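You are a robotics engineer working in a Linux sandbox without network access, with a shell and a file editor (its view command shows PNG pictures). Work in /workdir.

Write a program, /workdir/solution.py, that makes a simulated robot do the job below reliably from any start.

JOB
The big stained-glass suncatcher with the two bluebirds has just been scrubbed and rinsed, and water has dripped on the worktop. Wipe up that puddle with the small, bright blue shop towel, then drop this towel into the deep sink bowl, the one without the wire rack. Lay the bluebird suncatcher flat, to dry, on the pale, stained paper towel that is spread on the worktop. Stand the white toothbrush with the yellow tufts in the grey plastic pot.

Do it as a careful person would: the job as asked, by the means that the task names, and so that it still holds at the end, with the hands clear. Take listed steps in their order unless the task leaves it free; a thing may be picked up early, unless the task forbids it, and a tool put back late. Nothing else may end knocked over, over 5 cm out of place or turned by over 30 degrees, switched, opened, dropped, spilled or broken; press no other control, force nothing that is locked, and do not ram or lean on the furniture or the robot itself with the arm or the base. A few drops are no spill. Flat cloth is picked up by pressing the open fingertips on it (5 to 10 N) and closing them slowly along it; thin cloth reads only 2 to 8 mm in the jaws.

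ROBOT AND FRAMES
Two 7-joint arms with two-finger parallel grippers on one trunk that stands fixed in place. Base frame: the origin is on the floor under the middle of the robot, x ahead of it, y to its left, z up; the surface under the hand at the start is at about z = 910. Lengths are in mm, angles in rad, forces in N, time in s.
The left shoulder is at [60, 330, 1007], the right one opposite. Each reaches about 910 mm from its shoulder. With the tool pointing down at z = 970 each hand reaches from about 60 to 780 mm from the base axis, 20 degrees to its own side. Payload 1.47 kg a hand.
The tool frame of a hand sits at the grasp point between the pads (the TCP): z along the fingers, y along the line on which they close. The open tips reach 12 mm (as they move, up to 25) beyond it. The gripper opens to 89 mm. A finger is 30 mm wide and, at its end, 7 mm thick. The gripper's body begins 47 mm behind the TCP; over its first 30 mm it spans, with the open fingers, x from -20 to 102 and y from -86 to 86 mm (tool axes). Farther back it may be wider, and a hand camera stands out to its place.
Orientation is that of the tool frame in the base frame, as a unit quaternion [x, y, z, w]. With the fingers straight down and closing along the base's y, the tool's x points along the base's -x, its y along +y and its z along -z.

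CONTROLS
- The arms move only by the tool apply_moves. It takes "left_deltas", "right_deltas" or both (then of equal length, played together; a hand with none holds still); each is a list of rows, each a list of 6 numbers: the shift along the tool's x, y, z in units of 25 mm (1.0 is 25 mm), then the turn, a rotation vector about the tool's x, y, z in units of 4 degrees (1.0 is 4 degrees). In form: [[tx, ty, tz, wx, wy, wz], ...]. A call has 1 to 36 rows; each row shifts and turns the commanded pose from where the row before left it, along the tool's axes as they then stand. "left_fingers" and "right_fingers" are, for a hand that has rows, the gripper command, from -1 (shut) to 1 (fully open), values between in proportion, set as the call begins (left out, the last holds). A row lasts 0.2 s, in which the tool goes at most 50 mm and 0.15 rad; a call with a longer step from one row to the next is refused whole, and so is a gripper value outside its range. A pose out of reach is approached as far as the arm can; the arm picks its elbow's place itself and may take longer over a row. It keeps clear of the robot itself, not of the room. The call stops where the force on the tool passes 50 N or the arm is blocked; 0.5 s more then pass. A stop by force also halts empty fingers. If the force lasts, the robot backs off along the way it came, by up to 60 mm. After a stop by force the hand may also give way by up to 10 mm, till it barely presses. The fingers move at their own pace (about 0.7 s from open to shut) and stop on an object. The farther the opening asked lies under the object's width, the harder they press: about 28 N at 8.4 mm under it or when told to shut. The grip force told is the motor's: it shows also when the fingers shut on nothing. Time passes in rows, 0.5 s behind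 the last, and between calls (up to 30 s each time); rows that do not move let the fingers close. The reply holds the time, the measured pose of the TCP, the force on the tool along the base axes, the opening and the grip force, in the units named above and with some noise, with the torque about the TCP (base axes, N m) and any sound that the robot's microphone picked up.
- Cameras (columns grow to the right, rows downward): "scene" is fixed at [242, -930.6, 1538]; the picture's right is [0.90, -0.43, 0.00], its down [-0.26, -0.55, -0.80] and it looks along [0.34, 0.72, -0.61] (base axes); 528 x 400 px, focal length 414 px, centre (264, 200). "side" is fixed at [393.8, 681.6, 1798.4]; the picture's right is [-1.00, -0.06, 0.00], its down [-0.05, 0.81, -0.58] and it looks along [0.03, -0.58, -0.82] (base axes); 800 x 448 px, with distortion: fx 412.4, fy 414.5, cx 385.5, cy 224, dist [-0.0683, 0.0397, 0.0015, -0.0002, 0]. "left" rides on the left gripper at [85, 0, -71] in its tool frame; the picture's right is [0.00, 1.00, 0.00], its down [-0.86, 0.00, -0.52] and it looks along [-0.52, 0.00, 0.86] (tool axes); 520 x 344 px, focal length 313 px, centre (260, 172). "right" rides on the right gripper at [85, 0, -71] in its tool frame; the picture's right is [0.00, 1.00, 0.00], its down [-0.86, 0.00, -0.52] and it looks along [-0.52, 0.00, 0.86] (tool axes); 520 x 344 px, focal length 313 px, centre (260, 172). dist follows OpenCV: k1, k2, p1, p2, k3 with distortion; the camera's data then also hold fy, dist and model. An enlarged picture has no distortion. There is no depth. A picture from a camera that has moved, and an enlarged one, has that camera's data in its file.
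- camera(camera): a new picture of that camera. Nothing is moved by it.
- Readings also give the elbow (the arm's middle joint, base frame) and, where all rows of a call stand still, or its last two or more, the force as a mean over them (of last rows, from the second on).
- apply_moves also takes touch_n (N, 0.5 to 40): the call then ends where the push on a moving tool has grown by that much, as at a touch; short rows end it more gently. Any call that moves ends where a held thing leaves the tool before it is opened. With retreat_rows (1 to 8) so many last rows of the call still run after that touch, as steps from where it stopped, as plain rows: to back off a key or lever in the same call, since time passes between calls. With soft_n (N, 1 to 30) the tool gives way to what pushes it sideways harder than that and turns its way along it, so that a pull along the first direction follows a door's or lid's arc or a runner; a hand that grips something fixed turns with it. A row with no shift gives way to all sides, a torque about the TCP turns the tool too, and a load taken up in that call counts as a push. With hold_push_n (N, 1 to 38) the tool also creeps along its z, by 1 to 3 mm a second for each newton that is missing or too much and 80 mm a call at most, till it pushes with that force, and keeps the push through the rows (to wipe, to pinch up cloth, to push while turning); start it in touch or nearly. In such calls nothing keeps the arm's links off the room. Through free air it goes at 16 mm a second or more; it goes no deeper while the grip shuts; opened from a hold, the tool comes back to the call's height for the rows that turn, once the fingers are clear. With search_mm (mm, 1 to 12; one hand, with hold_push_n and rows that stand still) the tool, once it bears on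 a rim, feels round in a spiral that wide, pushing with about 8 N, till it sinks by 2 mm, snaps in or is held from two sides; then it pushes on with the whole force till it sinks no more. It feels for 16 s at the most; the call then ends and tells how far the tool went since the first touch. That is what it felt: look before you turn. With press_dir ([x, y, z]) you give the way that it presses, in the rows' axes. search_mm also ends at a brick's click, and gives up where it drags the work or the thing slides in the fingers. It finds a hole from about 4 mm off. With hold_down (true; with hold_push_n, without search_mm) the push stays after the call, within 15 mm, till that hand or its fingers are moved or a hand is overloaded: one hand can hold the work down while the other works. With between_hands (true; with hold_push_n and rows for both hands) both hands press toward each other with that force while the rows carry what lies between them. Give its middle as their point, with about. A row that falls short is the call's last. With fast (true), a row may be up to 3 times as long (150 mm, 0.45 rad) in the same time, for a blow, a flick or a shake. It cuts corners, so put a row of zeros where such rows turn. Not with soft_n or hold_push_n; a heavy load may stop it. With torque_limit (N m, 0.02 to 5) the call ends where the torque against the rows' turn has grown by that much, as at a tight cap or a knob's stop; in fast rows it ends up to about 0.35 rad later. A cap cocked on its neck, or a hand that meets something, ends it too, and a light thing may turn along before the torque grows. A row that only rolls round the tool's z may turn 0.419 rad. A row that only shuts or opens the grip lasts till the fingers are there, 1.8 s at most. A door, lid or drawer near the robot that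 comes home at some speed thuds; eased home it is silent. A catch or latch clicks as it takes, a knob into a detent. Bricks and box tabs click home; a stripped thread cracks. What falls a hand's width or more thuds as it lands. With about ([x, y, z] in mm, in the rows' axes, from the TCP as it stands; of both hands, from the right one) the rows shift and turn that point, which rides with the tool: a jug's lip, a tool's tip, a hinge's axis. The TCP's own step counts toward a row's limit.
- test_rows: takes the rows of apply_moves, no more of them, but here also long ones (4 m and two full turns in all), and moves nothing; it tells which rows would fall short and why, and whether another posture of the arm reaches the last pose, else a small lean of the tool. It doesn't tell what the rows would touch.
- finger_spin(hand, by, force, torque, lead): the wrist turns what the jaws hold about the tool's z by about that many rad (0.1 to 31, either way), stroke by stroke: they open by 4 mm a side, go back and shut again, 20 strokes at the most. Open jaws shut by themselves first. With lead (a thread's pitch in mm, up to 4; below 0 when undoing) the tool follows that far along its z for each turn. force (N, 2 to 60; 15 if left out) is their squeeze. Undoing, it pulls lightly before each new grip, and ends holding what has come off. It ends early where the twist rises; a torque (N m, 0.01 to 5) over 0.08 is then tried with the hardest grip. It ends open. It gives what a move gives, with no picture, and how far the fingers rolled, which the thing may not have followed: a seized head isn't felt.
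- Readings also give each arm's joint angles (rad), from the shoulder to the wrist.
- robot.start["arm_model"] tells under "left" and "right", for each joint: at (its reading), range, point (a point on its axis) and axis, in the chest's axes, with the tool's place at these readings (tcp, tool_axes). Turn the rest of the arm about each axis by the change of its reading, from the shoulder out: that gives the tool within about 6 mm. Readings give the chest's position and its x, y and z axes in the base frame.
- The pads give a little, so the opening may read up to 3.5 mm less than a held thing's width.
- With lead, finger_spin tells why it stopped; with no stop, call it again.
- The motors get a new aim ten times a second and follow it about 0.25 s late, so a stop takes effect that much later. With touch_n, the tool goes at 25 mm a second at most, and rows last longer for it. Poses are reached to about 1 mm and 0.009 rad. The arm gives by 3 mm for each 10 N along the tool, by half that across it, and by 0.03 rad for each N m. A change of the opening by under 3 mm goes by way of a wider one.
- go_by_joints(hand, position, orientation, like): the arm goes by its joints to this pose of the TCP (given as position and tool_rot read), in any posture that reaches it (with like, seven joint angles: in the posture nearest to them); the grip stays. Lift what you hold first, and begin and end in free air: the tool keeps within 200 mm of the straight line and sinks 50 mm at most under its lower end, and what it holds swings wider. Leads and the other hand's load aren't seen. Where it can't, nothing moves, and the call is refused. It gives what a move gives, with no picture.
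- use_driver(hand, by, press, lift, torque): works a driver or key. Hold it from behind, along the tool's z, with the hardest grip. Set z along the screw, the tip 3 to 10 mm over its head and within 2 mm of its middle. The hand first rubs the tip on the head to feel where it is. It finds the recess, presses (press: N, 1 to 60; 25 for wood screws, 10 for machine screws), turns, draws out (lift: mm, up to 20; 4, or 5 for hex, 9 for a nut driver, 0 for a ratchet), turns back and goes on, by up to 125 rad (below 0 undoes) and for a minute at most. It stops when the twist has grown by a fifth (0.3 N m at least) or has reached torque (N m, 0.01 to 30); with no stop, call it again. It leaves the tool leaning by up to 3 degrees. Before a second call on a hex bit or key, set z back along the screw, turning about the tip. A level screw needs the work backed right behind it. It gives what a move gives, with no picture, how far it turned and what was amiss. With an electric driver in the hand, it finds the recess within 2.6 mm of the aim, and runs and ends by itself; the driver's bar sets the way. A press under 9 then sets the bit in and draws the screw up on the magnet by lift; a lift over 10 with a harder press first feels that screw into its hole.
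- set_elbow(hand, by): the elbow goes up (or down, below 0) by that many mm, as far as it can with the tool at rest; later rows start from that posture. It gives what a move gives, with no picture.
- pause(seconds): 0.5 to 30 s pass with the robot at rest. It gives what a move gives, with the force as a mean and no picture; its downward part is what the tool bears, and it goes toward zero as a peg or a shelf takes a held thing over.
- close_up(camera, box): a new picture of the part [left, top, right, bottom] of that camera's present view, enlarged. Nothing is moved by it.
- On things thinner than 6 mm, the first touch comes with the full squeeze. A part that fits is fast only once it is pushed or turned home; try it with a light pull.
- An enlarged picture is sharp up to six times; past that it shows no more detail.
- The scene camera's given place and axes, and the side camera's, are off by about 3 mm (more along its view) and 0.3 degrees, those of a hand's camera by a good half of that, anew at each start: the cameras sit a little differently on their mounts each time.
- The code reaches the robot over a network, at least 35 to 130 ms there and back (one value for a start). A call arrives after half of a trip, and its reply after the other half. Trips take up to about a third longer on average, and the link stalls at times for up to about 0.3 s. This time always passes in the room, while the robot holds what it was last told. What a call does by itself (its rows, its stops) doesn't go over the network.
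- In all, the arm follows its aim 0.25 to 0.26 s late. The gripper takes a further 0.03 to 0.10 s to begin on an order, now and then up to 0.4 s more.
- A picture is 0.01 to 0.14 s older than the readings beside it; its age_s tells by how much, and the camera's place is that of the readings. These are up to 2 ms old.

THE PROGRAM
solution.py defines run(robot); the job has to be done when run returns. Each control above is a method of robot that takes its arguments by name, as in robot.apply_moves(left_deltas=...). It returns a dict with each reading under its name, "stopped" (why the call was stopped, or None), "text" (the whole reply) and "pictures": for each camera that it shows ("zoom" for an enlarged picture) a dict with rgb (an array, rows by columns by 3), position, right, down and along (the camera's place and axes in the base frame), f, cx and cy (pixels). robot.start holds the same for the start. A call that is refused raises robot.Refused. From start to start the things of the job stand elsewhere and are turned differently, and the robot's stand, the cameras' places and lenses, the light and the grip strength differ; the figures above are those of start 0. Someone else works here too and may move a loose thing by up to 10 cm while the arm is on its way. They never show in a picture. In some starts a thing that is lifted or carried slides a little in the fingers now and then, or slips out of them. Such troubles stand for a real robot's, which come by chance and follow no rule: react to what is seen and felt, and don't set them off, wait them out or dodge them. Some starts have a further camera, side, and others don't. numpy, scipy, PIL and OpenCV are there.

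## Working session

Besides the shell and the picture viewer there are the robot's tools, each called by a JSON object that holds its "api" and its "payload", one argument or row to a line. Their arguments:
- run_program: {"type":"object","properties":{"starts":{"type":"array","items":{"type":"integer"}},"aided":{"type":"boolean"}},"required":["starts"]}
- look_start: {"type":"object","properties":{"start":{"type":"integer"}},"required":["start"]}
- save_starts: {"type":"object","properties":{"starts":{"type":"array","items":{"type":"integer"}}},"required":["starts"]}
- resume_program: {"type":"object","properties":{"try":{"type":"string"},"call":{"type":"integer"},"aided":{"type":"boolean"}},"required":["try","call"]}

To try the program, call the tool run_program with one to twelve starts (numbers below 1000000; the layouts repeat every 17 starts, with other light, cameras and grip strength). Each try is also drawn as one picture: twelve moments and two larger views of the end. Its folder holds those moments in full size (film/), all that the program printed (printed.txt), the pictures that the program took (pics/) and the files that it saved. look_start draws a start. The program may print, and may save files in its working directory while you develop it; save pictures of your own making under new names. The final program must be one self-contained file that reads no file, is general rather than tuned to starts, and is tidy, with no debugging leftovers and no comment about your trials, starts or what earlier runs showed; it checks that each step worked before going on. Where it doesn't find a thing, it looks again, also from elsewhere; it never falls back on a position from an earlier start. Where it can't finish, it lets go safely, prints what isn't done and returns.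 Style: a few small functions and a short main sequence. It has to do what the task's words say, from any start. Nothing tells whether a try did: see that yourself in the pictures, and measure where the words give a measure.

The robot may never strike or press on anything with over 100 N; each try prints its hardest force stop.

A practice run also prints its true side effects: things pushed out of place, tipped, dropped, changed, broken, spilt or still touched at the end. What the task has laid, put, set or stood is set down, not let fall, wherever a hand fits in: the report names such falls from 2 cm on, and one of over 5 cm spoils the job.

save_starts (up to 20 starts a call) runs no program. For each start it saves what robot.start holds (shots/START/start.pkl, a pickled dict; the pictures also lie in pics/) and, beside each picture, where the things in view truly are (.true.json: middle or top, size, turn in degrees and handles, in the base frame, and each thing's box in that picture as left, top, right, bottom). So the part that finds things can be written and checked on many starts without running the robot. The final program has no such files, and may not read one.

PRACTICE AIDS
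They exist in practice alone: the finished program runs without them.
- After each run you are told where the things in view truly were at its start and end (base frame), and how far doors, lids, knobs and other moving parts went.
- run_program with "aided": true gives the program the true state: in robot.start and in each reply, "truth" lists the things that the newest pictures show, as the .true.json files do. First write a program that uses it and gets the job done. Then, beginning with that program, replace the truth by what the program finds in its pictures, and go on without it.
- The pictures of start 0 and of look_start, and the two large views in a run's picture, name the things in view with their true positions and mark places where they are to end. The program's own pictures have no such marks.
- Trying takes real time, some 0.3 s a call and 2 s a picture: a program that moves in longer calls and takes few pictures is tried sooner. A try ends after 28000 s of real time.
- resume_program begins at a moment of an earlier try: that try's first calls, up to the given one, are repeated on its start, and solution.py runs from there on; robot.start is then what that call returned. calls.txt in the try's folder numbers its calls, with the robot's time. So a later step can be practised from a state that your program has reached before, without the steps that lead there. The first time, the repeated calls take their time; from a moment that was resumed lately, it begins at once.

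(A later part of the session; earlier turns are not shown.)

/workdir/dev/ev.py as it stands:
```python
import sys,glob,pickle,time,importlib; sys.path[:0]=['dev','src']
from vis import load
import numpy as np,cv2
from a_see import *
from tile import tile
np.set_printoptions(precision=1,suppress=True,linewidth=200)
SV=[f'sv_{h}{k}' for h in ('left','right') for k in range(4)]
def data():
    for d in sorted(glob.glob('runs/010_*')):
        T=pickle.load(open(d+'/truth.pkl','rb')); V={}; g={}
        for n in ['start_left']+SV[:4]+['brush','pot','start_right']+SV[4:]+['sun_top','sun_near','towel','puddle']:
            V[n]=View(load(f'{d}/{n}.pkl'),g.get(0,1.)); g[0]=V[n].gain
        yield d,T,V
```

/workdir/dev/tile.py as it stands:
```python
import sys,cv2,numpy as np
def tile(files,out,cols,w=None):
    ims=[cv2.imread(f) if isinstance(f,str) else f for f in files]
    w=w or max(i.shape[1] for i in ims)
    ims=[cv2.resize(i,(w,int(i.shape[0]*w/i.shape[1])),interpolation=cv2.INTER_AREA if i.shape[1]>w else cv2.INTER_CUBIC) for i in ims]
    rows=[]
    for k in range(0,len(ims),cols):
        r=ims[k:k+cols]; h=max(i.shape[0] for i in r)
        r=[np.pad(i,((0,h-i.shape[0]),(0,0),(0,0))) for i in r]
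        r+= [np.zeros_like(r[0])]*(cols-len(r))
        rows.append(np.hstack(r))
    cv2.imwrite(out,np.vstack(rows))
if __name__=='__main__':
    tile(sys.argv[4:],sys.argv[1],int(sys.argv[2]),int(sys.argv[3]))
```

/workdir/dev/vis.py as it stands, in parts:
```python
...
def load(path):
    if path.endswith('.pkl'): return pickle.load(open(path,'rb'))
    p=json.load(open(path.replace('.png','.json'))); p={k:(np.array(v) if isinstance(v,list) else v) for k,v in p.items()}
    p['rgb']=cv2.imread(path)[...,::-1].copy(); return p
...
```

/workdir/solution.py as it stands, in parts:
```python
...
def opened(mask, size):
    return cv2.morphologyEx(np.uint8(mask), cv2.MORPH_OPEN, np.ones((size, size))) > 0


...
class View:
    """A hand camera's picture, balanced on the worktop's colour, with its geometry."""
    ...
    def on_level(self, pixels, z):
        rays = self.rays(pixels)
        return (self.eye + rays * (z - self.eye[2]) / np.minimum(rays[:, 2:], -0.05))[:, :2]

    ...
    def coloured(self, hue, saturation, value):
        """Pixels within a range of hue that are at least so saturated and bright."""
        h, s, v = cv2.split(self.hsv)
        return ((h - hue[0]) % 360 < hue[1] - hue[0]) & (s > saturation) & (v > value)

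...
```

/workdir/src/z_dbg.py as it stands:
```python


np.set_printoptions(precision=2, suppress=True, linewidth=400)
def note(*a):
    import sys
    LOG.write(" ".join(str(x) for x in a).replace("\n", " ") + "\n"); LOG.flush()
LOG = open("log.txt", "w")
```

View /workdir/view/a.png

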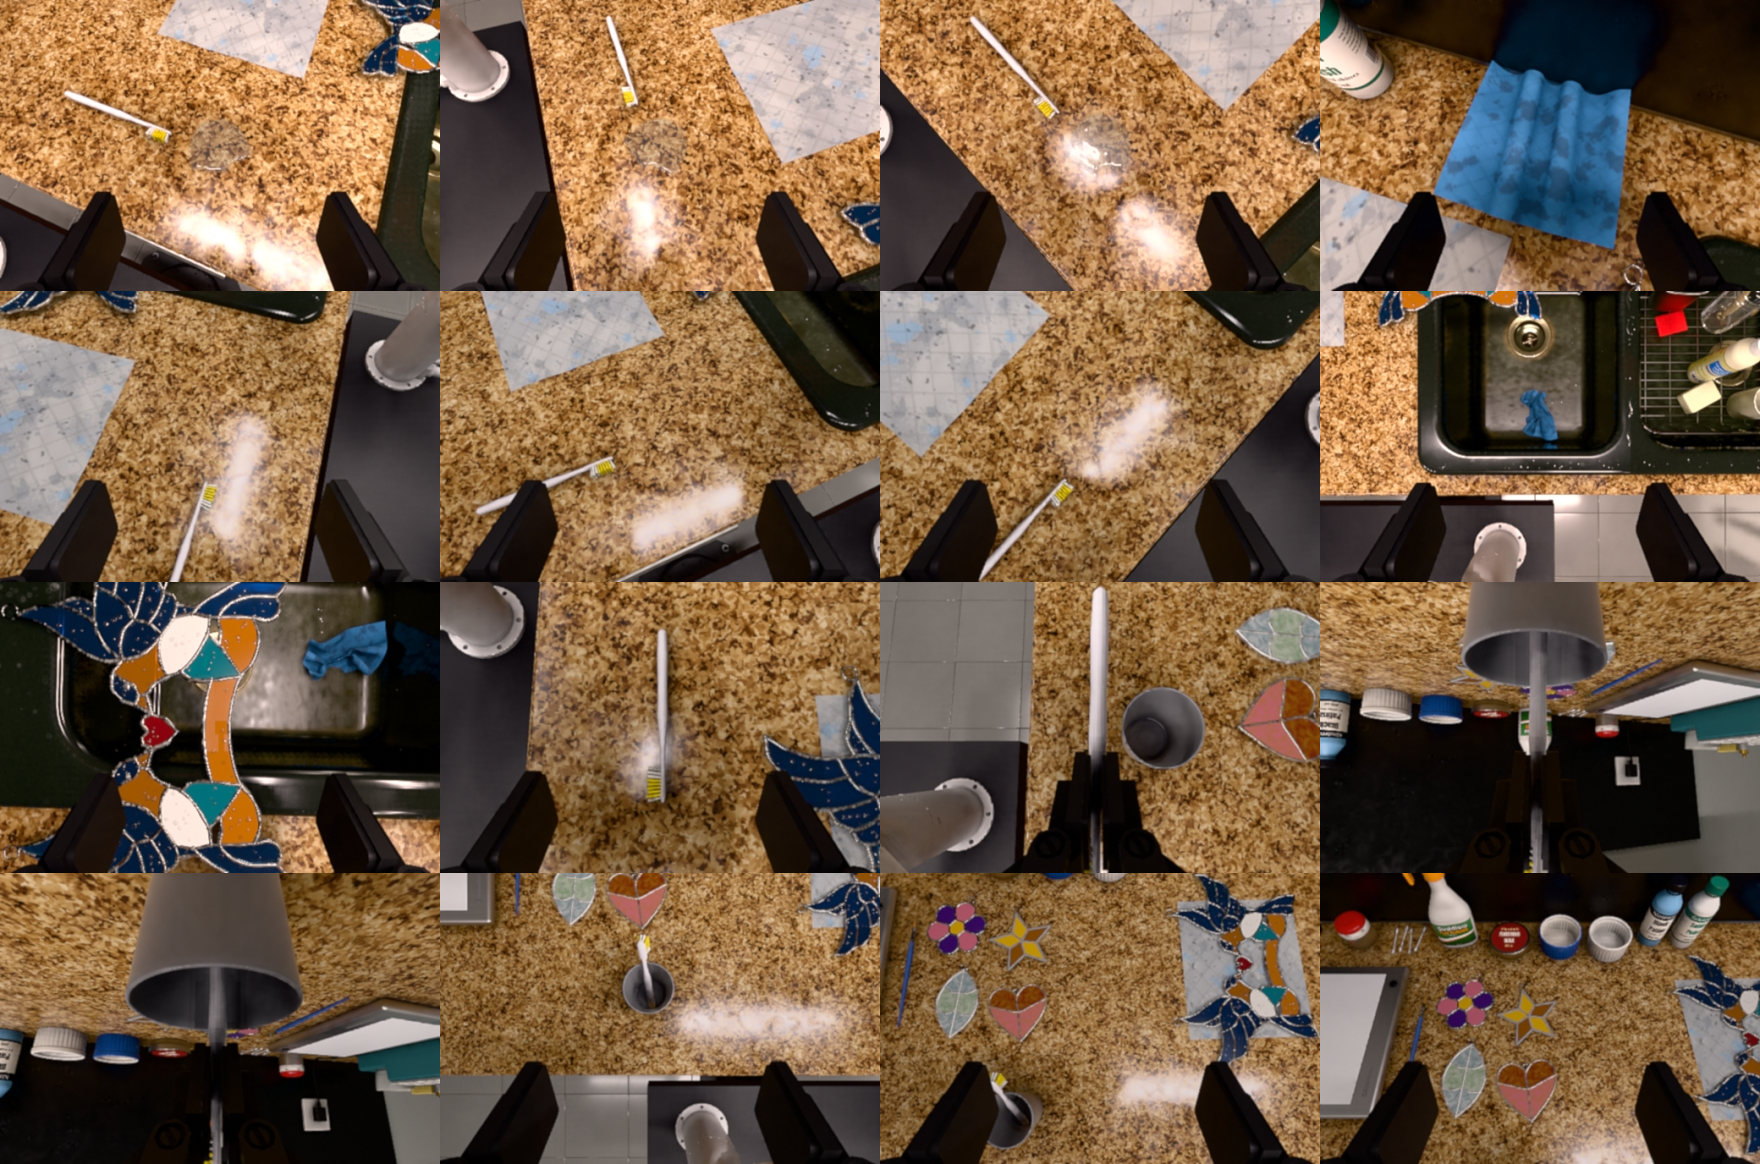

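```bash
cd /workdir; cat > dev/rp.py <<'E'
"""replay helpers: views of a run"""
import sys,glob,os,pickle,time; sys.path[:0]=['/workdir/dev','/workdir']
import numpy as np,cv2
from vis import load
from tile import tile
cwd=os.getcwd(); os.chdir('/tmp')
import solution as S
from solution import *
os.chdir(cwd)
def views(d):
    g={'left':1.,'right':1.}; V={}
    for f in sorted(glob.glob(d+'/pics/*.png')):
        n,c=os.path.basename(f)[:-4].split('_')
        if c in g and n!='000':
            v=View(load(f),g[c]); g[c]=v.gain; v.cam=c; v.n=int(n); V[int(n)]=v
    return V
def bgr(v): return np.uint8(np.clip(v.rgb[...,::-1],0,255)).copy()
E
cat > dev/t15.py <<'E'
from rp import *
import ev
def stats(tag,v):
    m=opened(v.coloured((185,240),0.3,40),3); lab,n=ndimage.label(m)
    for k in range(1,n+1):
        mm=lab==k
        if mm.sum()<350: continue
        px=np.argwhere(mm)[:,::-1].mean(0)[None]; c=v.on_level(px,918)[0]
        h=v.hsv[mm]; print(tag,c.round(),mm.sum(),'H',np.percentile(h[:,0],[10,50,90]).round(),'S',np.percentile(h[:,1],[10,50,90]).round(2),'V',np.percentile(h[:,2],[10,50,90]).round())
V=views('runs/011_start0')
for n in (52,30,35,150,157,308,411): stats(n,V[n])
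E
python dev/t15.py
```

```text
52 [952. -20.] 957 H [206. 207. 209.] S [1. 1. 1.] V [40. 41. 43.]
52 [854. -68.] 35087 H [207. 209. 210.] S [0.7 0.7 0.8] V [103. 149. 191.]
52 [951. -92.] 724 H [207. 208. 209.] S [1. 1. 1.] V [40. 42. 45.]
30 [990. 213.] 811 H [205. 205. 206.] S [0.4 0.4 0.4] V [ 90. 190. 227.]
30 [862. -66.] 5294 H [207. 208. 209.] S [0.6 0.6 0.7] V [129. 164. 189.]
30 [850. 398.] 728 H [212. 216. 226.] S [0.5 0.8 1. ] V [ 71.  94. 122.]
30 [ 569. -162.] 358 H [211. 215. 222.] S [0.4 0.7 1. ] V [46. 51. 61.]
35 [991. 137.] 895 H [203. 206. 208.] S [0.4 0.4 0.6] V [ 72. 173. 235.]
35 [868. -15.] 1668 H [208. 209. 210.] S [0.6 0.6 0.7] V [119. 173. 199.]
35 [845. 405.] 596 H [214. 218. 227.] S [0.5 0.8 1. ] V [ 67.  99. 136.]
150 [ 366. -427.] 1668 H [202. 202. 204.] S [0.5 0.7 0.8] V [ 67.  85. 105.]
157 [985. 282.] 940 H [203. 205. 205.] S [0.4 0.4 0.5] V [ 87. 178. 213.]
157 [ 735. -375.] 367 H [212. 214. 218.] S [0.5 0.9 1. ] V [44. 48. 53.]
157 [ 727. -188.] 359 H [211. 213. 218.] S [0.4 0.9 1. ] V [44. 49. 54.]
157 [ 575. -414.] 359 H [211. 215. 219.] S [0.4 0.8 0.9] V [51. 60. 67.]
157 [ 567. -159.] 359 H [213. 218. 224.] S [0.4 0.6 0.9] V [47. 56. 70.]
308 [ 683. -407.] 602 H [211. 212. 218.] S [0.5 0.9 1. ] V [48. 52. 54.]
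308 [ 664. -400.] 717 H [212. 214. 219.] S [0.5 0.8 0.9] V [49. 52. 58.]
308 [ 582. -408.] 1379 H [210. 212. 217.] S [0.6 0.9 1. ] V [ 71.  82. 132.]
308 [ 699. -382.] 1682 H [210. 212. 216.] S [0.6 0.9 1. ] V [48. 51. 53.]
308 [ 649. -388.] 451 H [210. 215. 220.] S [0.4 0.7 0.9] V [57. 62. 66.]
308 [ 568. -396.] 1014 H [210. 212. 217.] S [0.5 0.8 0.9] V [71. 76. 81.]
308 [ 735. -372.] 2410 H [210. 212. 214.] S [0.7 1.  1. ] V [47. 51. 59.]
308 [ 481. -359.] 4493 H [204. 205. 206.] S [0.6 0.7 0.8] V [ 67. 104. 132.]
308 [ 674. -365.] 1054 H [211. 213. 219.] S [0.5 0.9 0.9] V [48. 51. 56.]
308 [ 667. -197.] 1025 H [210. 211. 217.] S [0.6 0.9 1. ] V [47. 51. 53.]
308 [ 642. -174.] 502 H [210. 212. 218.] S [0.5 0.8 0.9] V [48. 52. 58.]
308 [ 683. -171.] 366 H [210. 212. 219.] S [0.6 0.9 1. ] V [44. 51. 54.]
308 [ 656. -165.] 600 H [210. 212. 219.] S [0.5 0.9 1. ] V [47. 51. 54.]
308 [ 561. -173.] 1026 H [209. 211. 215.] S [0.5 0.9 0.9] V [51. 56. 62.]
308 [ 581. -163.] 945 H [210. 212. 220.] S [0.5 0.8 0.9] V [51. 55. 61.]
308 [ 673. -158.] 407 H [210. 211. 215.] S [0.6 1.  1. ] V [47. 51. 54.]
411 [988. 138.] 873 H [203. 206. 207.] S [0.4 0.4 0.7] V [ 70. 174. 233.]
411 [845. 405.] 581 H [214. 218. 226.] S [0.5 0.8 0.9] V [ 63.  99. 134.]
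411 [784.  85.] 460 H [213. 215. 220.] S [0.5 0.9 1. ] V [43. 47. 56.]
411 [730.  82.] 454 H [214. 217. 224.] S [0.4 0.8 1. ] V [50. 57. 64.]
411 [543. 123.] 567 H [214. 216. 220.] S [0.5 0.9 1. ] V [55. 63. 67.]
411 [534.  89.] 428 H [214. 216. 222.] S [0.5 0.9 1. ] V [53. 62. 68.]
411 [475.  96.] 476 H [213. 215. 220.] S [0.5 0.9 1. ] V [54. 65. 74.]
```

```bash
cd /workdir && ls . src dev runs && cat build.sh && cat src/a_see.py
```

```text
.:
build.sh
dev
mont.py
pics
runs
shots
solution.py
src
start0
summ.py
view

dev:
e1.py
e2.py
e3.py
e4.py
e5.py
e6.py
e7.py
e8.py
ev.py
fing.py
lib0.py
rp.py
see0.py
show.py
stats.py
t1.py
t10.py
t11.py
t12.py
t13.py
t14.py
t15.py
t2.py
t3.py
t4.py
t5.py
t6.py
t7.py
t8.py
t9.py
tile.py
vis.py

runs:
002_start0
003_start0
004_start0
005_start0
006_start0
007_start0
008_start0
009_start14
009_start16
009_start2
009_start7
010_start17
010_start18
010_start19
010_start20
010_start22
010_start24
010_start26
010_start27
010_start28
010_start30
010_start31
010_start33
011_start0

src:
a_see.py
b_move.py
c_job.py
z_dbg.py
#!/bin/bash
cd /workdir; cat src/a_see.py src/b_move.py src/c_job.py src/z_dbg.py > solution.py
"""Wipe up the puddle, drop the towel in the sink, lay the suncatcher on the paper, stand the brush in the pot.

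Lengths are in mm, headings and tilts in degrees, places in the robot's base frame.
"""
from collections import namedtuple
from itertools import combinations, islice, product

import cv2
import numpy as np
from scipy import ndimage
from scipy.spatial.transform import Rotation

TOP = 910.0                         # height of the worktop
SINK_RIM = TOP + 10
POT_RIM, POT_RADIUS = TOP + 100, 36.5
BRUSH_LENGTH = 159.0
GRANITE = np.array([140.0, 105.0, 60.0])    # every picture is balanced so that the worktop has this colour
UP = np.array([0.0, 0.0, 1.0])

# The suncatcher seen from the middle of its branch: first towards the heart, then along the branch.
HEART, BELLY, BODY = (57.0, 0.0), (8.7, 61.0), (60.0, 0.0)
HALF_OUTLINE = np.array([(-12, 0), (-20, 48), (-36, 85), (-66, 140), (-30, 145), (22, 110), (68, 158), (90, 179),
                         (134, 198), (120, 125), (200, 112), (140, 78), (98, 60), (72, 0)])
OUTLINE = np.vstack([HALF_OUTLINE, HALF_OUTLINE[-2:0:-1] * (1, -1)])

Blob = namedtuple("Blob", "outline centre area whole")
Lying = namedtuple("Lying", "point heading")     # a point of a thing and the way that it lies
Pose = namedtuple("Pose", "point axes")          # of the tool


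class Trouble(Exception):
    """A step did not go as it should."""


# ---------------------------------------------------------------- geometry

def norm(vector):
    return np.linalg.norm(vector, axis=-1)


def towards(heading):
    return np.array([np.cos(np.radians(heading)), np.sin(np.radians(heading)), 0.0])


def heading_of(vector):
    return np.degrees(np.arctan2(vector[1], vector[0]))


def at(point, z):
    return np.array([point[0], point[1], z], float)


def laid(points, origin, heading):
    """Where points of a flat thing come to lie with its origin and heading given."""
    return np.asarray(points) @ [towards(heading)[:2], towards(heading + 90)[:2]] + origin[:2]


def grid(z, step, centre=(600, -100), half=(420, 900)):
    """Level grid of points, by default over the whole worktop within reach."""
    x, y = (np.arange(c - h, c + h + step, step) for c, h in zip(centre, np.broadcast_to(half, 2)))
    return np.dstack(np.meshgrid(x, y, [z], indexing="ij")).astype(float)


def depth_in(outline, points):
    """How far each point lies inside the outline (below 0: outside)."""
    outline = np.float32(outline)
    return np.array([cv2.pointPolygonTest(outline, (float(p[0]), float(p[1])), True) for p in points])


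def inside(outline, points):
    """Which points of a level grid lie inside the outline, if there is one."""
    mask = np.zeros(points.shape[:2], np.uint8)
    if outline is not None:
        cells = (outline - points[0, 0, :2]) / (points[1, 0, 0] - points[0, 0, 0])
        cv2.fillPoly(mask, [np.int32(np.round(cells[:, ::-1]))], 1)
    return mask > 0


def opened(mask, size):
    return cv2.morphologyEx(np.uint8(mask), cv2.MORPH_OPEN, np.ones((size, size))) > 0


def closed(mask, size):
    return cv2.morphologyEx(np.uint8(mask), cv2.MORPH_CLOSE, np.ones((size, size))) > 0


def patches(mask):
    """The connected parts of a mask, largest first."""
    labels, _ = ndimage.label(mask)
    sizes = np.bincount(labels.ravel())[1:]
    return [labels == k + 1 for k in np.argsort(-sizes)[:12]]


# ---------------------------------------------------------------- seeing

class View:
    """A hand camera's picture, balanced on the worktop's colour, with its geometry."""

    FINGER = np.array([(88, 210), (136, 210), (153, 280), (142, 344), (8, 344)])

    def __init__(self, picture, gain=1.0):
        self.eye = np.array(picture["position"], float)
        self.axes = np.array([picture["right"], picture["down"], picture["along"]], float)
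        self.focal, self.middle = picture["f"], np.array([picture["cx"], picture["cy"]]) - 0.5
        raw = np.ascontiguousarray(picture["rgb"], np.uint8)
        soft = cv2.blur(raw, (5, 5))
        granite = cv2.inRange(cv2.cvtColor(soft, cv2.COLOR_RGB2HSV), (9, 70, 70), (24, 195, 255)) > 0
        self.gain = GRANITE / np.median(soft[granite], 0) if granite.mean() > 0.12 else gain
        self.rgb = np.float32(raw * self.gain)
        self.hsv = cv2.cvtColor(cv2.GaussianBlur(self.rgb, (0, 0), 0.6), cv2.COLOR_RGB2HSV)
        self.clear = np.pad(np.ones(np.subtract(raw.shape[:2], 4), np.uint8), 2)
        cv2.fillPoly(self.clear, [self.FINGER, self.FINGER * (-1, 1) + (raw.shape[1], 0)], 0)

    def rays(self, pixels):
        return np.column_stack([(pixels - self.middle) / self.focal, np.ones(len(pixels))]) @ self.axes

    def on_level(self, pixels, z):
        rays = self.rays(pixels)
        return (self.eye + rays * (z - self.eye[2]) / np.minimum(rays[:, 2:], -0.05))[:, :2]

    def sample(self, points):
        """The colours at a grid of points in space, and which of the points are in view."""
        local = (points - self.eye) @ self.axes.T
        pixels = self.middle + self.focal * local[..., :2] / np.maximum(local[..., 2:], 1e-3)
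        pixels = np.float32(np.clip(pixels, -1e3, 1e4))
        return (cv2.remap(self.rgb, pixels, None, cv2.INTER_LINEAR),
                cv2.remap(self.clear, pixels, None, cv2.INTER_NEAREST) > 0)

    def coloured(self, hue, saturation, value):
        """Pixels within a range of hue that are at least so saturated and bright."""
        h, s, v = cv2.split(self.hsv)
        return ((h - hue[0]) % 360 < hue[1] - hue[0]) & (s > saturation) & (v > value)

    def blobs(self, mask, z, least, most):
        """The mask's parts as outlines on the level z, if their area there lies between least and most."""
        found = []
        for contour in cv2.findContours(np.uint8(mask), cv2.RETR_EXTERNAL, cv2.CHAIN_APPROX_NONE)[0]:
            pixels = contour[:, 0]
            outline = np.float32(self.on_level(pixels, z))
            moments = cv2.moments(outline)
            if least < moments["m00"] < most:
                centre = np.array([moments["m10"], moments["m01"]]) / moments["m00"]
                found.append(Blob(outline, centre, moments["m00"], self.clear[pixels[:, 1], pixels[:, 0]].all()))
        return found


def ground(views, points, blur):
    """Colours on a grid, each from the view where it is least grey: that leaves out glare and tall things."""
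    best = np.zeros(points.shape, np.float32)
    least = np.full(points.shape[:2], np.inf)
    for view in views:
        rgb, seen = view.sample(points)
        rgb, seen = cv2.GaussianBlur(rgb, (0, 0), blur), ndimage.minimum_filter(seen, 2 * int(blur) + 3)
        better = seen & (greyness(rgb) < least)
        best[better], least[better] = rgb[better], greyness(rgb)[better]
    return best, least < np.inf


def greyness(rgb):
    return (rgb[..., 2] + 8) / (rgb[..., 0] + 8)


def find_towel(views):
    """The largest patch of bright blue."""
    found = [blob for view in views
             for blob in view.blobs(opened(view.coloured((195, 222), 0.42, 105), 3), TOP + 8, 3500, 32000)]
    return max(found, key=lambda blob: blob.area * (1.3 if blob.whole else 1), default=None)


def find_paper(views, cover):
    """The corners of the large pale rectangle with stains on it. The outline cover may hide a part of it."""
    points = grid(TOP, 2)
    rgb, _ = ground(views, points, 1)
    hidden = inside(cover, points)
    pale = opened(closed((greyness(rgb) > 0.82) & (greyness(rgb) < 1.6) & (rgb[..., 1] > 125) & ~hidden, 5), 7)
    stained = rgb[..., 0] < cv2.medianBlur(np.uint8(np.clip(rgb[..., 0], 0, 255)), 9) - 12.0
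    for patch in patches(pale | closed(pale | hidden, 5) & ndimage.maximum_filter(hidden, 5)):
        sheet = ndimage.minimum_filter(patch & pale, 7)
        if sheet.sum() * 4 > 8000 and stained[sheet].mean() > 0.005:
            box = cv2.minAreaRect(np.float32(points[patch & pale][:, :2]))
            if 185 < min(box[1]) and max(box[1]) < 340:
                return cv2.boxPoints(box)
    return None


def find_suncatcher(views):
    """The middle of the branch's top side, from the red heart and the two teal bellies beside it."""
    found = []
    for view in views:
        z = SINK_RIM
        bellies = view.blobs(opened(view.coloured((168, 202), 0.35, 55), 2), z, 550, 1500)
        hearts = view.blobs(closed(view.coloured((-22, 8), 0.5, 50), 3), z, 250, 800)
        for (a, b), heart in product(combinations(bellies, 2), hearts):
            middle, span = (a.centre + b.centre) / 2, b.centre - a.centre
            scale = norm(span) / (2 * BELLY[1])
            heading = heading_of(span) + 90
            heading += 180 * (towards(heading)[:2] @ (heart.centre - middle) < 0)
            origin = middle - scale * BELLY[0] * towards(heading)[:2]
            error = norm(laid(scale * np.array(HEART), origin, heading) - heart.centre)
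            if abs(scale - 1) < 0.12 and error < 8 and a.whole and b.whole:
                point = view.eye + (at(origin, z) - view.eye) / scale
                found.append((norm(point - view.eye), Lying(point, heading)))
    return min(found, key=lambda pair: pair[0])[1] if found else None


def tufts(view, z):
    return view.blobs(closed(view.coloured((46, 68), 0.5, 110), 5), z, 40, 520)


def find_brush(views):
    """The head's end and the heading of the handle: a thin white line that starts at yellow tufts."""
    headings, along, across = np.arange(0, 360, 1.0), np.arange(24, 140, 3.0), np.arange(-26, 27, 1.0)
    best, brush = 0.45, None
    for view in views:
        for blob in tufts(view, TOP + 7):
            ways = np.array([[towards(h), towards(h + 90)] for h in headings])
            points = (at(blob.centre, TOP + 7) + ways[:, None, None, 0] * along[:, None, None]
                      + ways[:, None, None, 1] * across[:, None])
            rgb, seen = view.sample(points.reshape(len(headings), -1, 3))
            white = rgb.min(-1).reshape(points.shape[:3])
            ridge = white[..., 10:-10] - np.maximum(white[..., :-20], white[..., 20:])
            ridge *= (white[..., 10:-10] > 130) & seen.reshape(white.shape)[..., 10:-10]
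            score = ndimage.gaussian_filter(np.clip(ridge / 70, 0, 1).mean(1), (0.7, 1.5), mode=("wrap", "nearest"))
            i, j = np.unravel_index(score.argmax(), score.shape)
            if score[i, j] > best:
                best = score[i, j]
                brush = Lying(at(laid((-13, across[j + 10]), blob.centre, headings[i]), TOP), headings[i])
    return brush


def find_pot(views, points, allowed=True):
    """The middle of the pot's rim: a bright ring of its size, at its height, round a grey inside."""
    step = points[1, 0, 0] - points[0, 0, 0]
    offsets = grid(0, step, (0, 0), 40)[..., :2]
    radius = norm(offsets)
    ring = np.exp(-0.5 * ((radius - POT_RADIUS + 3) / 1.2) ** 2)
    disc = np.float32(radius < POT_RADIUS - 3)
    total = np.zeros(points.shape[:2])
    for view in views:
        rgb, seen = view.sample(points)
        slope = np.dstack(np.gradient(cv2.GaussianBlur(rgb[..., 2], (0, 0), 1.3 / step), step))
        slope *= (seen / (norm(slope) + 1.5))[..., None]
        outward = sum(cv2.filter2D(slope[..., k], -1, ring * offsets[..., k] / (radius + 1e-6)) for k in (0, 1))
        grey = seen & (greyness(rgb) > 0.75) & (greyness(rgb) < 1.4) & (rgb[..., 1] < 160)
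        greyed, shown = (cv2.filter2D(np.float32(m), -1, disc / disc.sum()) for m in (grey, seen))
        total += outward / ring.sum() * greyed ** 2 - 0.15 * shown
    total *= allowed
    best = np.unravel_index(total.argmax(), total.shape)
    return points[best] if total[best] > 0.15 else None


def find_water(points, rgb, allowed):
    """The points of the largest patch where the worktop looks greyer and no brighter, or none."""
    wet = (greyness(rgb) > 0.52) & (greyness(rgb) < 0.75) & (rgb[..., 0] > 100) & (rgb[..., 0] < 140)
    found = patches(opened(wet & allowed, 7))
    return points[found[0]][:, :2] if found else None


def find_bowl(views, sink):
    """The middle of the plainest stretch of the sink: a rack, a rim or a thing lying across shows many edges."""
    points = grid(SINK_RIM, 2)
    edges = np.full(points.shape[:2], np.inf)
    for view in views:
        rgb, seen = view.sample(points)
        shade = np.sqrt(rgb.max(-1))
        detail = cv2.GaussianBlur(np.abs(shade - cv2.GaussianBlur(shade, (0, 0), 2)), (0, 0), 8)
        edges = np.where(ndimage.minimum_filter(seen, 13), np.minimum(edges, detail), edges)
    room = 2 * ndimage.distance_transform_edt(inside(sink, points) & (edges < 0.5))
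    return points[room > room.max() - 10].mean(0) if room.max() > 55 else None


def tufts_over(views, pot):
    """Whether the yellow tufts are seen at one place above the pot from two sides."""
    points = np.vstack([grid(z, 5, pot[:2], 75) for z in POT_RIM + np.arange(15, 80, 5)])
    votes = np.zeros(points.shape[:2], int)
    for view in views:
        shadows = view.eye + (points - view.eye) * (POT_RIM + 40 - view.eye[2]) / (points[..., 2:] - view.eye[2])
        votes += sum(norm(shadows[..., :2] - blob.centre) < 9 for blob in tufts(view, POT_RIM + 40)) > 0
    return votes.max() >= 2


def find_sink(points, rgb, seen):
    """The corners of the large dark rectangle that is let into the worktop."""
    for patch in patches(opened((rgb.max(-1) < 60) & seen, 13)):
        low, high = points[patch].min(0), points[patch].max(0)
        if 400 < high[0] - low[0] < 700 and high[1] - low[1] > 250:
            return np.array([(low[0], low[1]), (low[0], high[1]), (high[0], high[1]), (high[0], low[1])])
    return None


class Scene:
    """What a round of pictures from high up shows. A thing that is not found is None."""

    def __init__(self, views):
        self.views, self.points = views, grid(TOP, 2)
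        rgb, seen = ground(views, self.points, 2.5)
        red, green = rgb[..., 0], rgb[..., 1]
        self.bare = (red > 70) & (green > 0.6 * red) & (green < 0.9 * red) & (abs(greyness(rgb) - 0.48) < 0.2)
        bare_around = ndimage.uniform_filter(np.float32(self.bare), 65, mode="constant")
        self.sink = find_sink(self.points, rgb, seen)
        self.pot = find_pot(views, grid(POT_RIM, 2), (bare_around > 0.35) & ~inside(self.sink, self.points))
        self.towel, self.brush, self.suncatcher = find_towel(views), find_brush(views), find_suncatcher(views)
        self.glass = self.suncatcher and laid(OUTLINE, *self.suncatcher)
        self.paper = find_paper(views, self.glass)
        off_pot = self.pot is None or norm(self.points[..., :2] - self.pot[:2]) > 55
        self.puddle = find_water(self.points, rgb, (bare_around > 0.6) & off_pot)

    def tall_things(self, pot=True):
        """Upright cylinders (x, y, radius, top): the tap, which arches over the back of the sink, and the pot."""
        things = []
        if self.sink is not None:
            front, side = self.sink[1]
            things += [(front + x, side - 266, 35, TOP + 390) for x in range(320, 540, 30)]
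        if pot and self.pot is not None:
            things.append((*self.pot[:2], POT_RADIUS, POT_RIM))
        return things
```

```bash
cd /workdir && cat src/b_move.py && cat src/z_dbg.py
```

```text
# ---------------------------------------------------------------- moving

CAMERA = np.array([85.0, 0.0, -71.0])       # the hand camera's place in the tool frame
CAMERA_TILT = 31                            # with the fingers leaning this much, it looks straight down
TIP = np.array([-15.0, 0.0, 24.0])          # the corner of the nearly shut fingertips that is lowest when they lean
HAND = np.array([*product((-15, 15), (-45, 0, 45), (20, -15)),
                 *product((-20, 10, 40, 70, 105), np.linspace(-86, 86, 7), (-47, -95)),
                 *product((-50, 0, 50), (-50, 0, 50), (-140, -190, -240, -290))])
POSTURE = [-0.1, -0.8, 0.2, 2.1, 0.1, 1.25, 0.1]    # joint angles that leave the wrist room to turn either way
OPEN = 89.0


def lean(heading, tilt, roll=0):
    """Tool axes with the fingers leaning from straight down towards a heading; at roll 0 the camera is on top."""
    return Rotation.from_euler("ZYZ", [heading, 180 - tilt, 180 + roll], degrees=True).as_matrix()


def moved(pose, shift):
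    return Pose(pose.point + shift, pose.axes)


def placing(tool_point, place, axes):
    """The pose that brings a point of the tool frame to a place."""
    return Pose(np.asarray(place, float) - axes @ tool_point, axes)


def looking_at(point, heading, tilt, height=240):
    """The pose from which the hand camera has the point in the middle of its picture."""
    eye = point + height * (UP - np.tan(np.radians(tilt - CAMERA_TILT)) * towards(heading))
    return placing(CAMERA, eye, lean(heading, tilt))


def clearance(points, cylinders):
    """The least distance from any of the points to any upright cylinder (x, y, radius, top)."""
    gaps = [np.hypot(np.maximum(norm(points[:, :2] - (x, y)) - radius, 0), np.maximum(points[:, 2] - top, 0)).min()
            for x, y, radius, top in cylinders]
    return min(gaps, default=np.inf)


class Arm:
    """One arm with its gripper and camera. It keeps the commanded pose, from which all rows start."""

    def __init__(self, robot, name):
        self.robot, self.name, self.side = robot, name, 1 if name == "left" else -1
        self.shoulder = np.array([60.0, 330.0 * self.side, 1007.0])
        self.home = Pose(np.array([360.0, 450.0 * self.side, TOP + 340]), lean(0, CAMERA_TILT))
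        self.reply, self.gain, self.least_width = robot.start, 1.0, None
        self.pose = self.measured()

    def reading(self, name):
        return self.reply[f"{self.name}_{name}"]

    def measured(self):
        return Pose(np.array(self.reading("position"), float), Rotation.from_quat(self.reading("tool_rot")).as_matrix())

    def heading_to(self, point):
        return heading_of(point[:2] - self.shoulder[:2])

    def rows(self, poses, step, turn):
        """Rows that lead straight from pose to pose, of at most step mm and turn rad each."""
        rows, (point, axes) = [], self.pose
        for goal in poses:
            spin = Rotation.from_matrix(axes.T @ goal.axes).as_rotvec()
            count = int(np.ceil(max(norm(goal.point - point) / step, norm(spin) / turn, 1e-6)))
            for _ in range(count):
                rows.append([*axes.T @ (goal.point - point) / count / 25, *np.degrees(spin) / count / 4])
                axes = axes @ Rotation.from_rotvec(spin / count).as_matrix()
            point = goal.point
        return np.array(rows).tolist()

    def within_reach(self, pose):
        """A quick estimate from the arm's build: the last joint is 247 mm behind the TCP, the one before 76 beside it."""
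        to_shoulder = (self.shoulder - pose.point) @ pose.axes + (0, 0, 247)
        return np.hypot(norm(to_shoulder[:2]) - 76, to_shoulder[2]) < 640

    def can(self, poses, obstacles):
        """Whether the hand can go through the poses from where it is, and is clear of the obstacles at them."""
        if not all(self.within_reach(p) and clearance(HAND @ p.axes.T + p.point, obstacles) > 12 for p in poses):
            return False
        try:
            reply = self.robot.test_rows(**{f"{self.name}_deltas": self.rows(poses, 300, 1.0)})
        except self.robot.Refused:
            return False
        note("test", self.name, poses[-1].point, poses[-1].axes[:, 2], reply["text"][:200])
        return "every row is in reach" in reply["text"]

    def go(self, *poses, step=40, turn=0.12, rest=1, width=None, **options):
        """Go through the poses, with the fingers set to a width. Tells whether a touch ended the move."""
        rows = self.rows(poses, step, turn) + [[0.0] * 6] * rest
        goal = poses[-1] if poses else self.pose
        if width is not None:
            options[f"{self.name}_fingers"] = 2 * width / OPEN - 1
        for first in range(0, len(rows), 36):
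            self.reply = self.robot.apply_moves(**{f"{self.name}_deltas": rows[first:first + 36]}, **options)
            if self.reply["stopped"]:
                break
        stopped, now = self.reply["stopped"], self.measured()
        on_course = norm(Rotation.from_matrix(now.axes.T @ goal.axes).as_rotvec()) < 0.05
        arrived = on_course and not stopped and "hold_push_n" not in options and norm(now.point - goal.point) < 8
        self.pose = goal if arrived else Pose(now.point, goal.axes if on_course else now.axes)
        note("go", self.name, self.reply["time"], goal.point, now.point - goal.point, now.axes[:, 2], "F", self.reading("wrist_force"), "w", self.reading("width"), "q", np.array(self.reading("joint angles")), "el", self.reading("elbow"), stopped or "")
        if self.least_width and (self.reading("width") < self.least_width or "left the tool" in (stopped or "")):
            self.least_width = None
            raise Trouble("the thing slipped out of the fingers")
        if stopped and "touch_n" not in options:
            raise Trouble(stopped)
        return bool(stopped)

    def rise(self, height, **options):
        self.go(moved(self.pose, height * UP), **options)

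    def settle(self, pose):
        """Come to a pose exactly: make up for what a quick move has left over."""
        self.go(pose, step=8)
        error = pose.point - self.measured().point
        if norm(error) > 1.2:
            self.go(moved(self.pose, error))

    def feel_down(self, z, force):
        """Lower the TCP slowly as far as the height z. Tells whether it touched something on the way."""
        return self.go(Pose(at(self.pose.point, z), self.pose.axes), step=4, rest=0, touch_n=force)

    def press(self, *poses, force, **options):
        """Move while pressing down on the worktop."""
        self.go(*poses, hold_push_n=force, press_dir=(-UP @ self.pose.axes).tolist(), **options)

    def hold(self, least, most):
        """Check that the shut fingers have a thing of such a width, and watch over it from now on."""
        if not least < self.reading("width") < most:
            raise Trouble(f"the fingers shut to {self.reading('width')} mm")
        self.least_width = least

    def release(self, width):
        self.least_width = None
        self.go(rest=4, width=width)

    def swing_to(self, pose, **options):
        """Go to a pose in free air by the joints. Tells whether the arm could."""
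        try:
            self.reply = self.robot.go_by_joints(hand=self.name, position=pose.point.tolist(), **options,
                                                 orientation=Rotation.from_matrix(pose.axes).as_quat().tolist())
        except self.robot.Refused as refusal:
            note("refused", refusal)
            return False
        self.pose = self.measured() if self.reply["stopped"] else pose
        return not self.reply["stopped"]

    def park(self):
        """Leave upwards, and wait high up at the side with the fingers open."""
        if self.pose.point[2] < TOP + 200:
            self.go(Pose(at(self.pose.point, TOP + 200), self.pose.axes), step=25, rest=0)
        self.go(Pose(self.home.point, self.pose.axes), width=OPEN, rest=0)
        if not self.swing_to(self.home, like=POSTURE):
            self.go(self.home)

    def look(self, pose=None):
        if pose:
            self.go(pose, rest=2)
        view = View(self.robot.camera(camera=self.name)["pictures"][self.name], self.gain)
        self.gain = view.gain
        return view


def first_possible(plans, obstacles):
    """The first of the plans, each an arm with its poses, that can be carried out."""
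    for arm, poses in plans:
        if arm.can(poses, obstacles):
            return arm, poses
    raise Trouble("there is no way to reach it")


def found(thing, name):
    if thing is None:
        raise Trouble(f"{name} is not to be seen")
    return thing


np.set_printoptions(precision=2, suppress=True, linewidth=400)
def note(*a):
    import sys
    LOG.write(" ".join(str(x) for x in a).replace("\n", " ") + "\n"); LOG.flush()
LOG = open("log.txt", "w")
```

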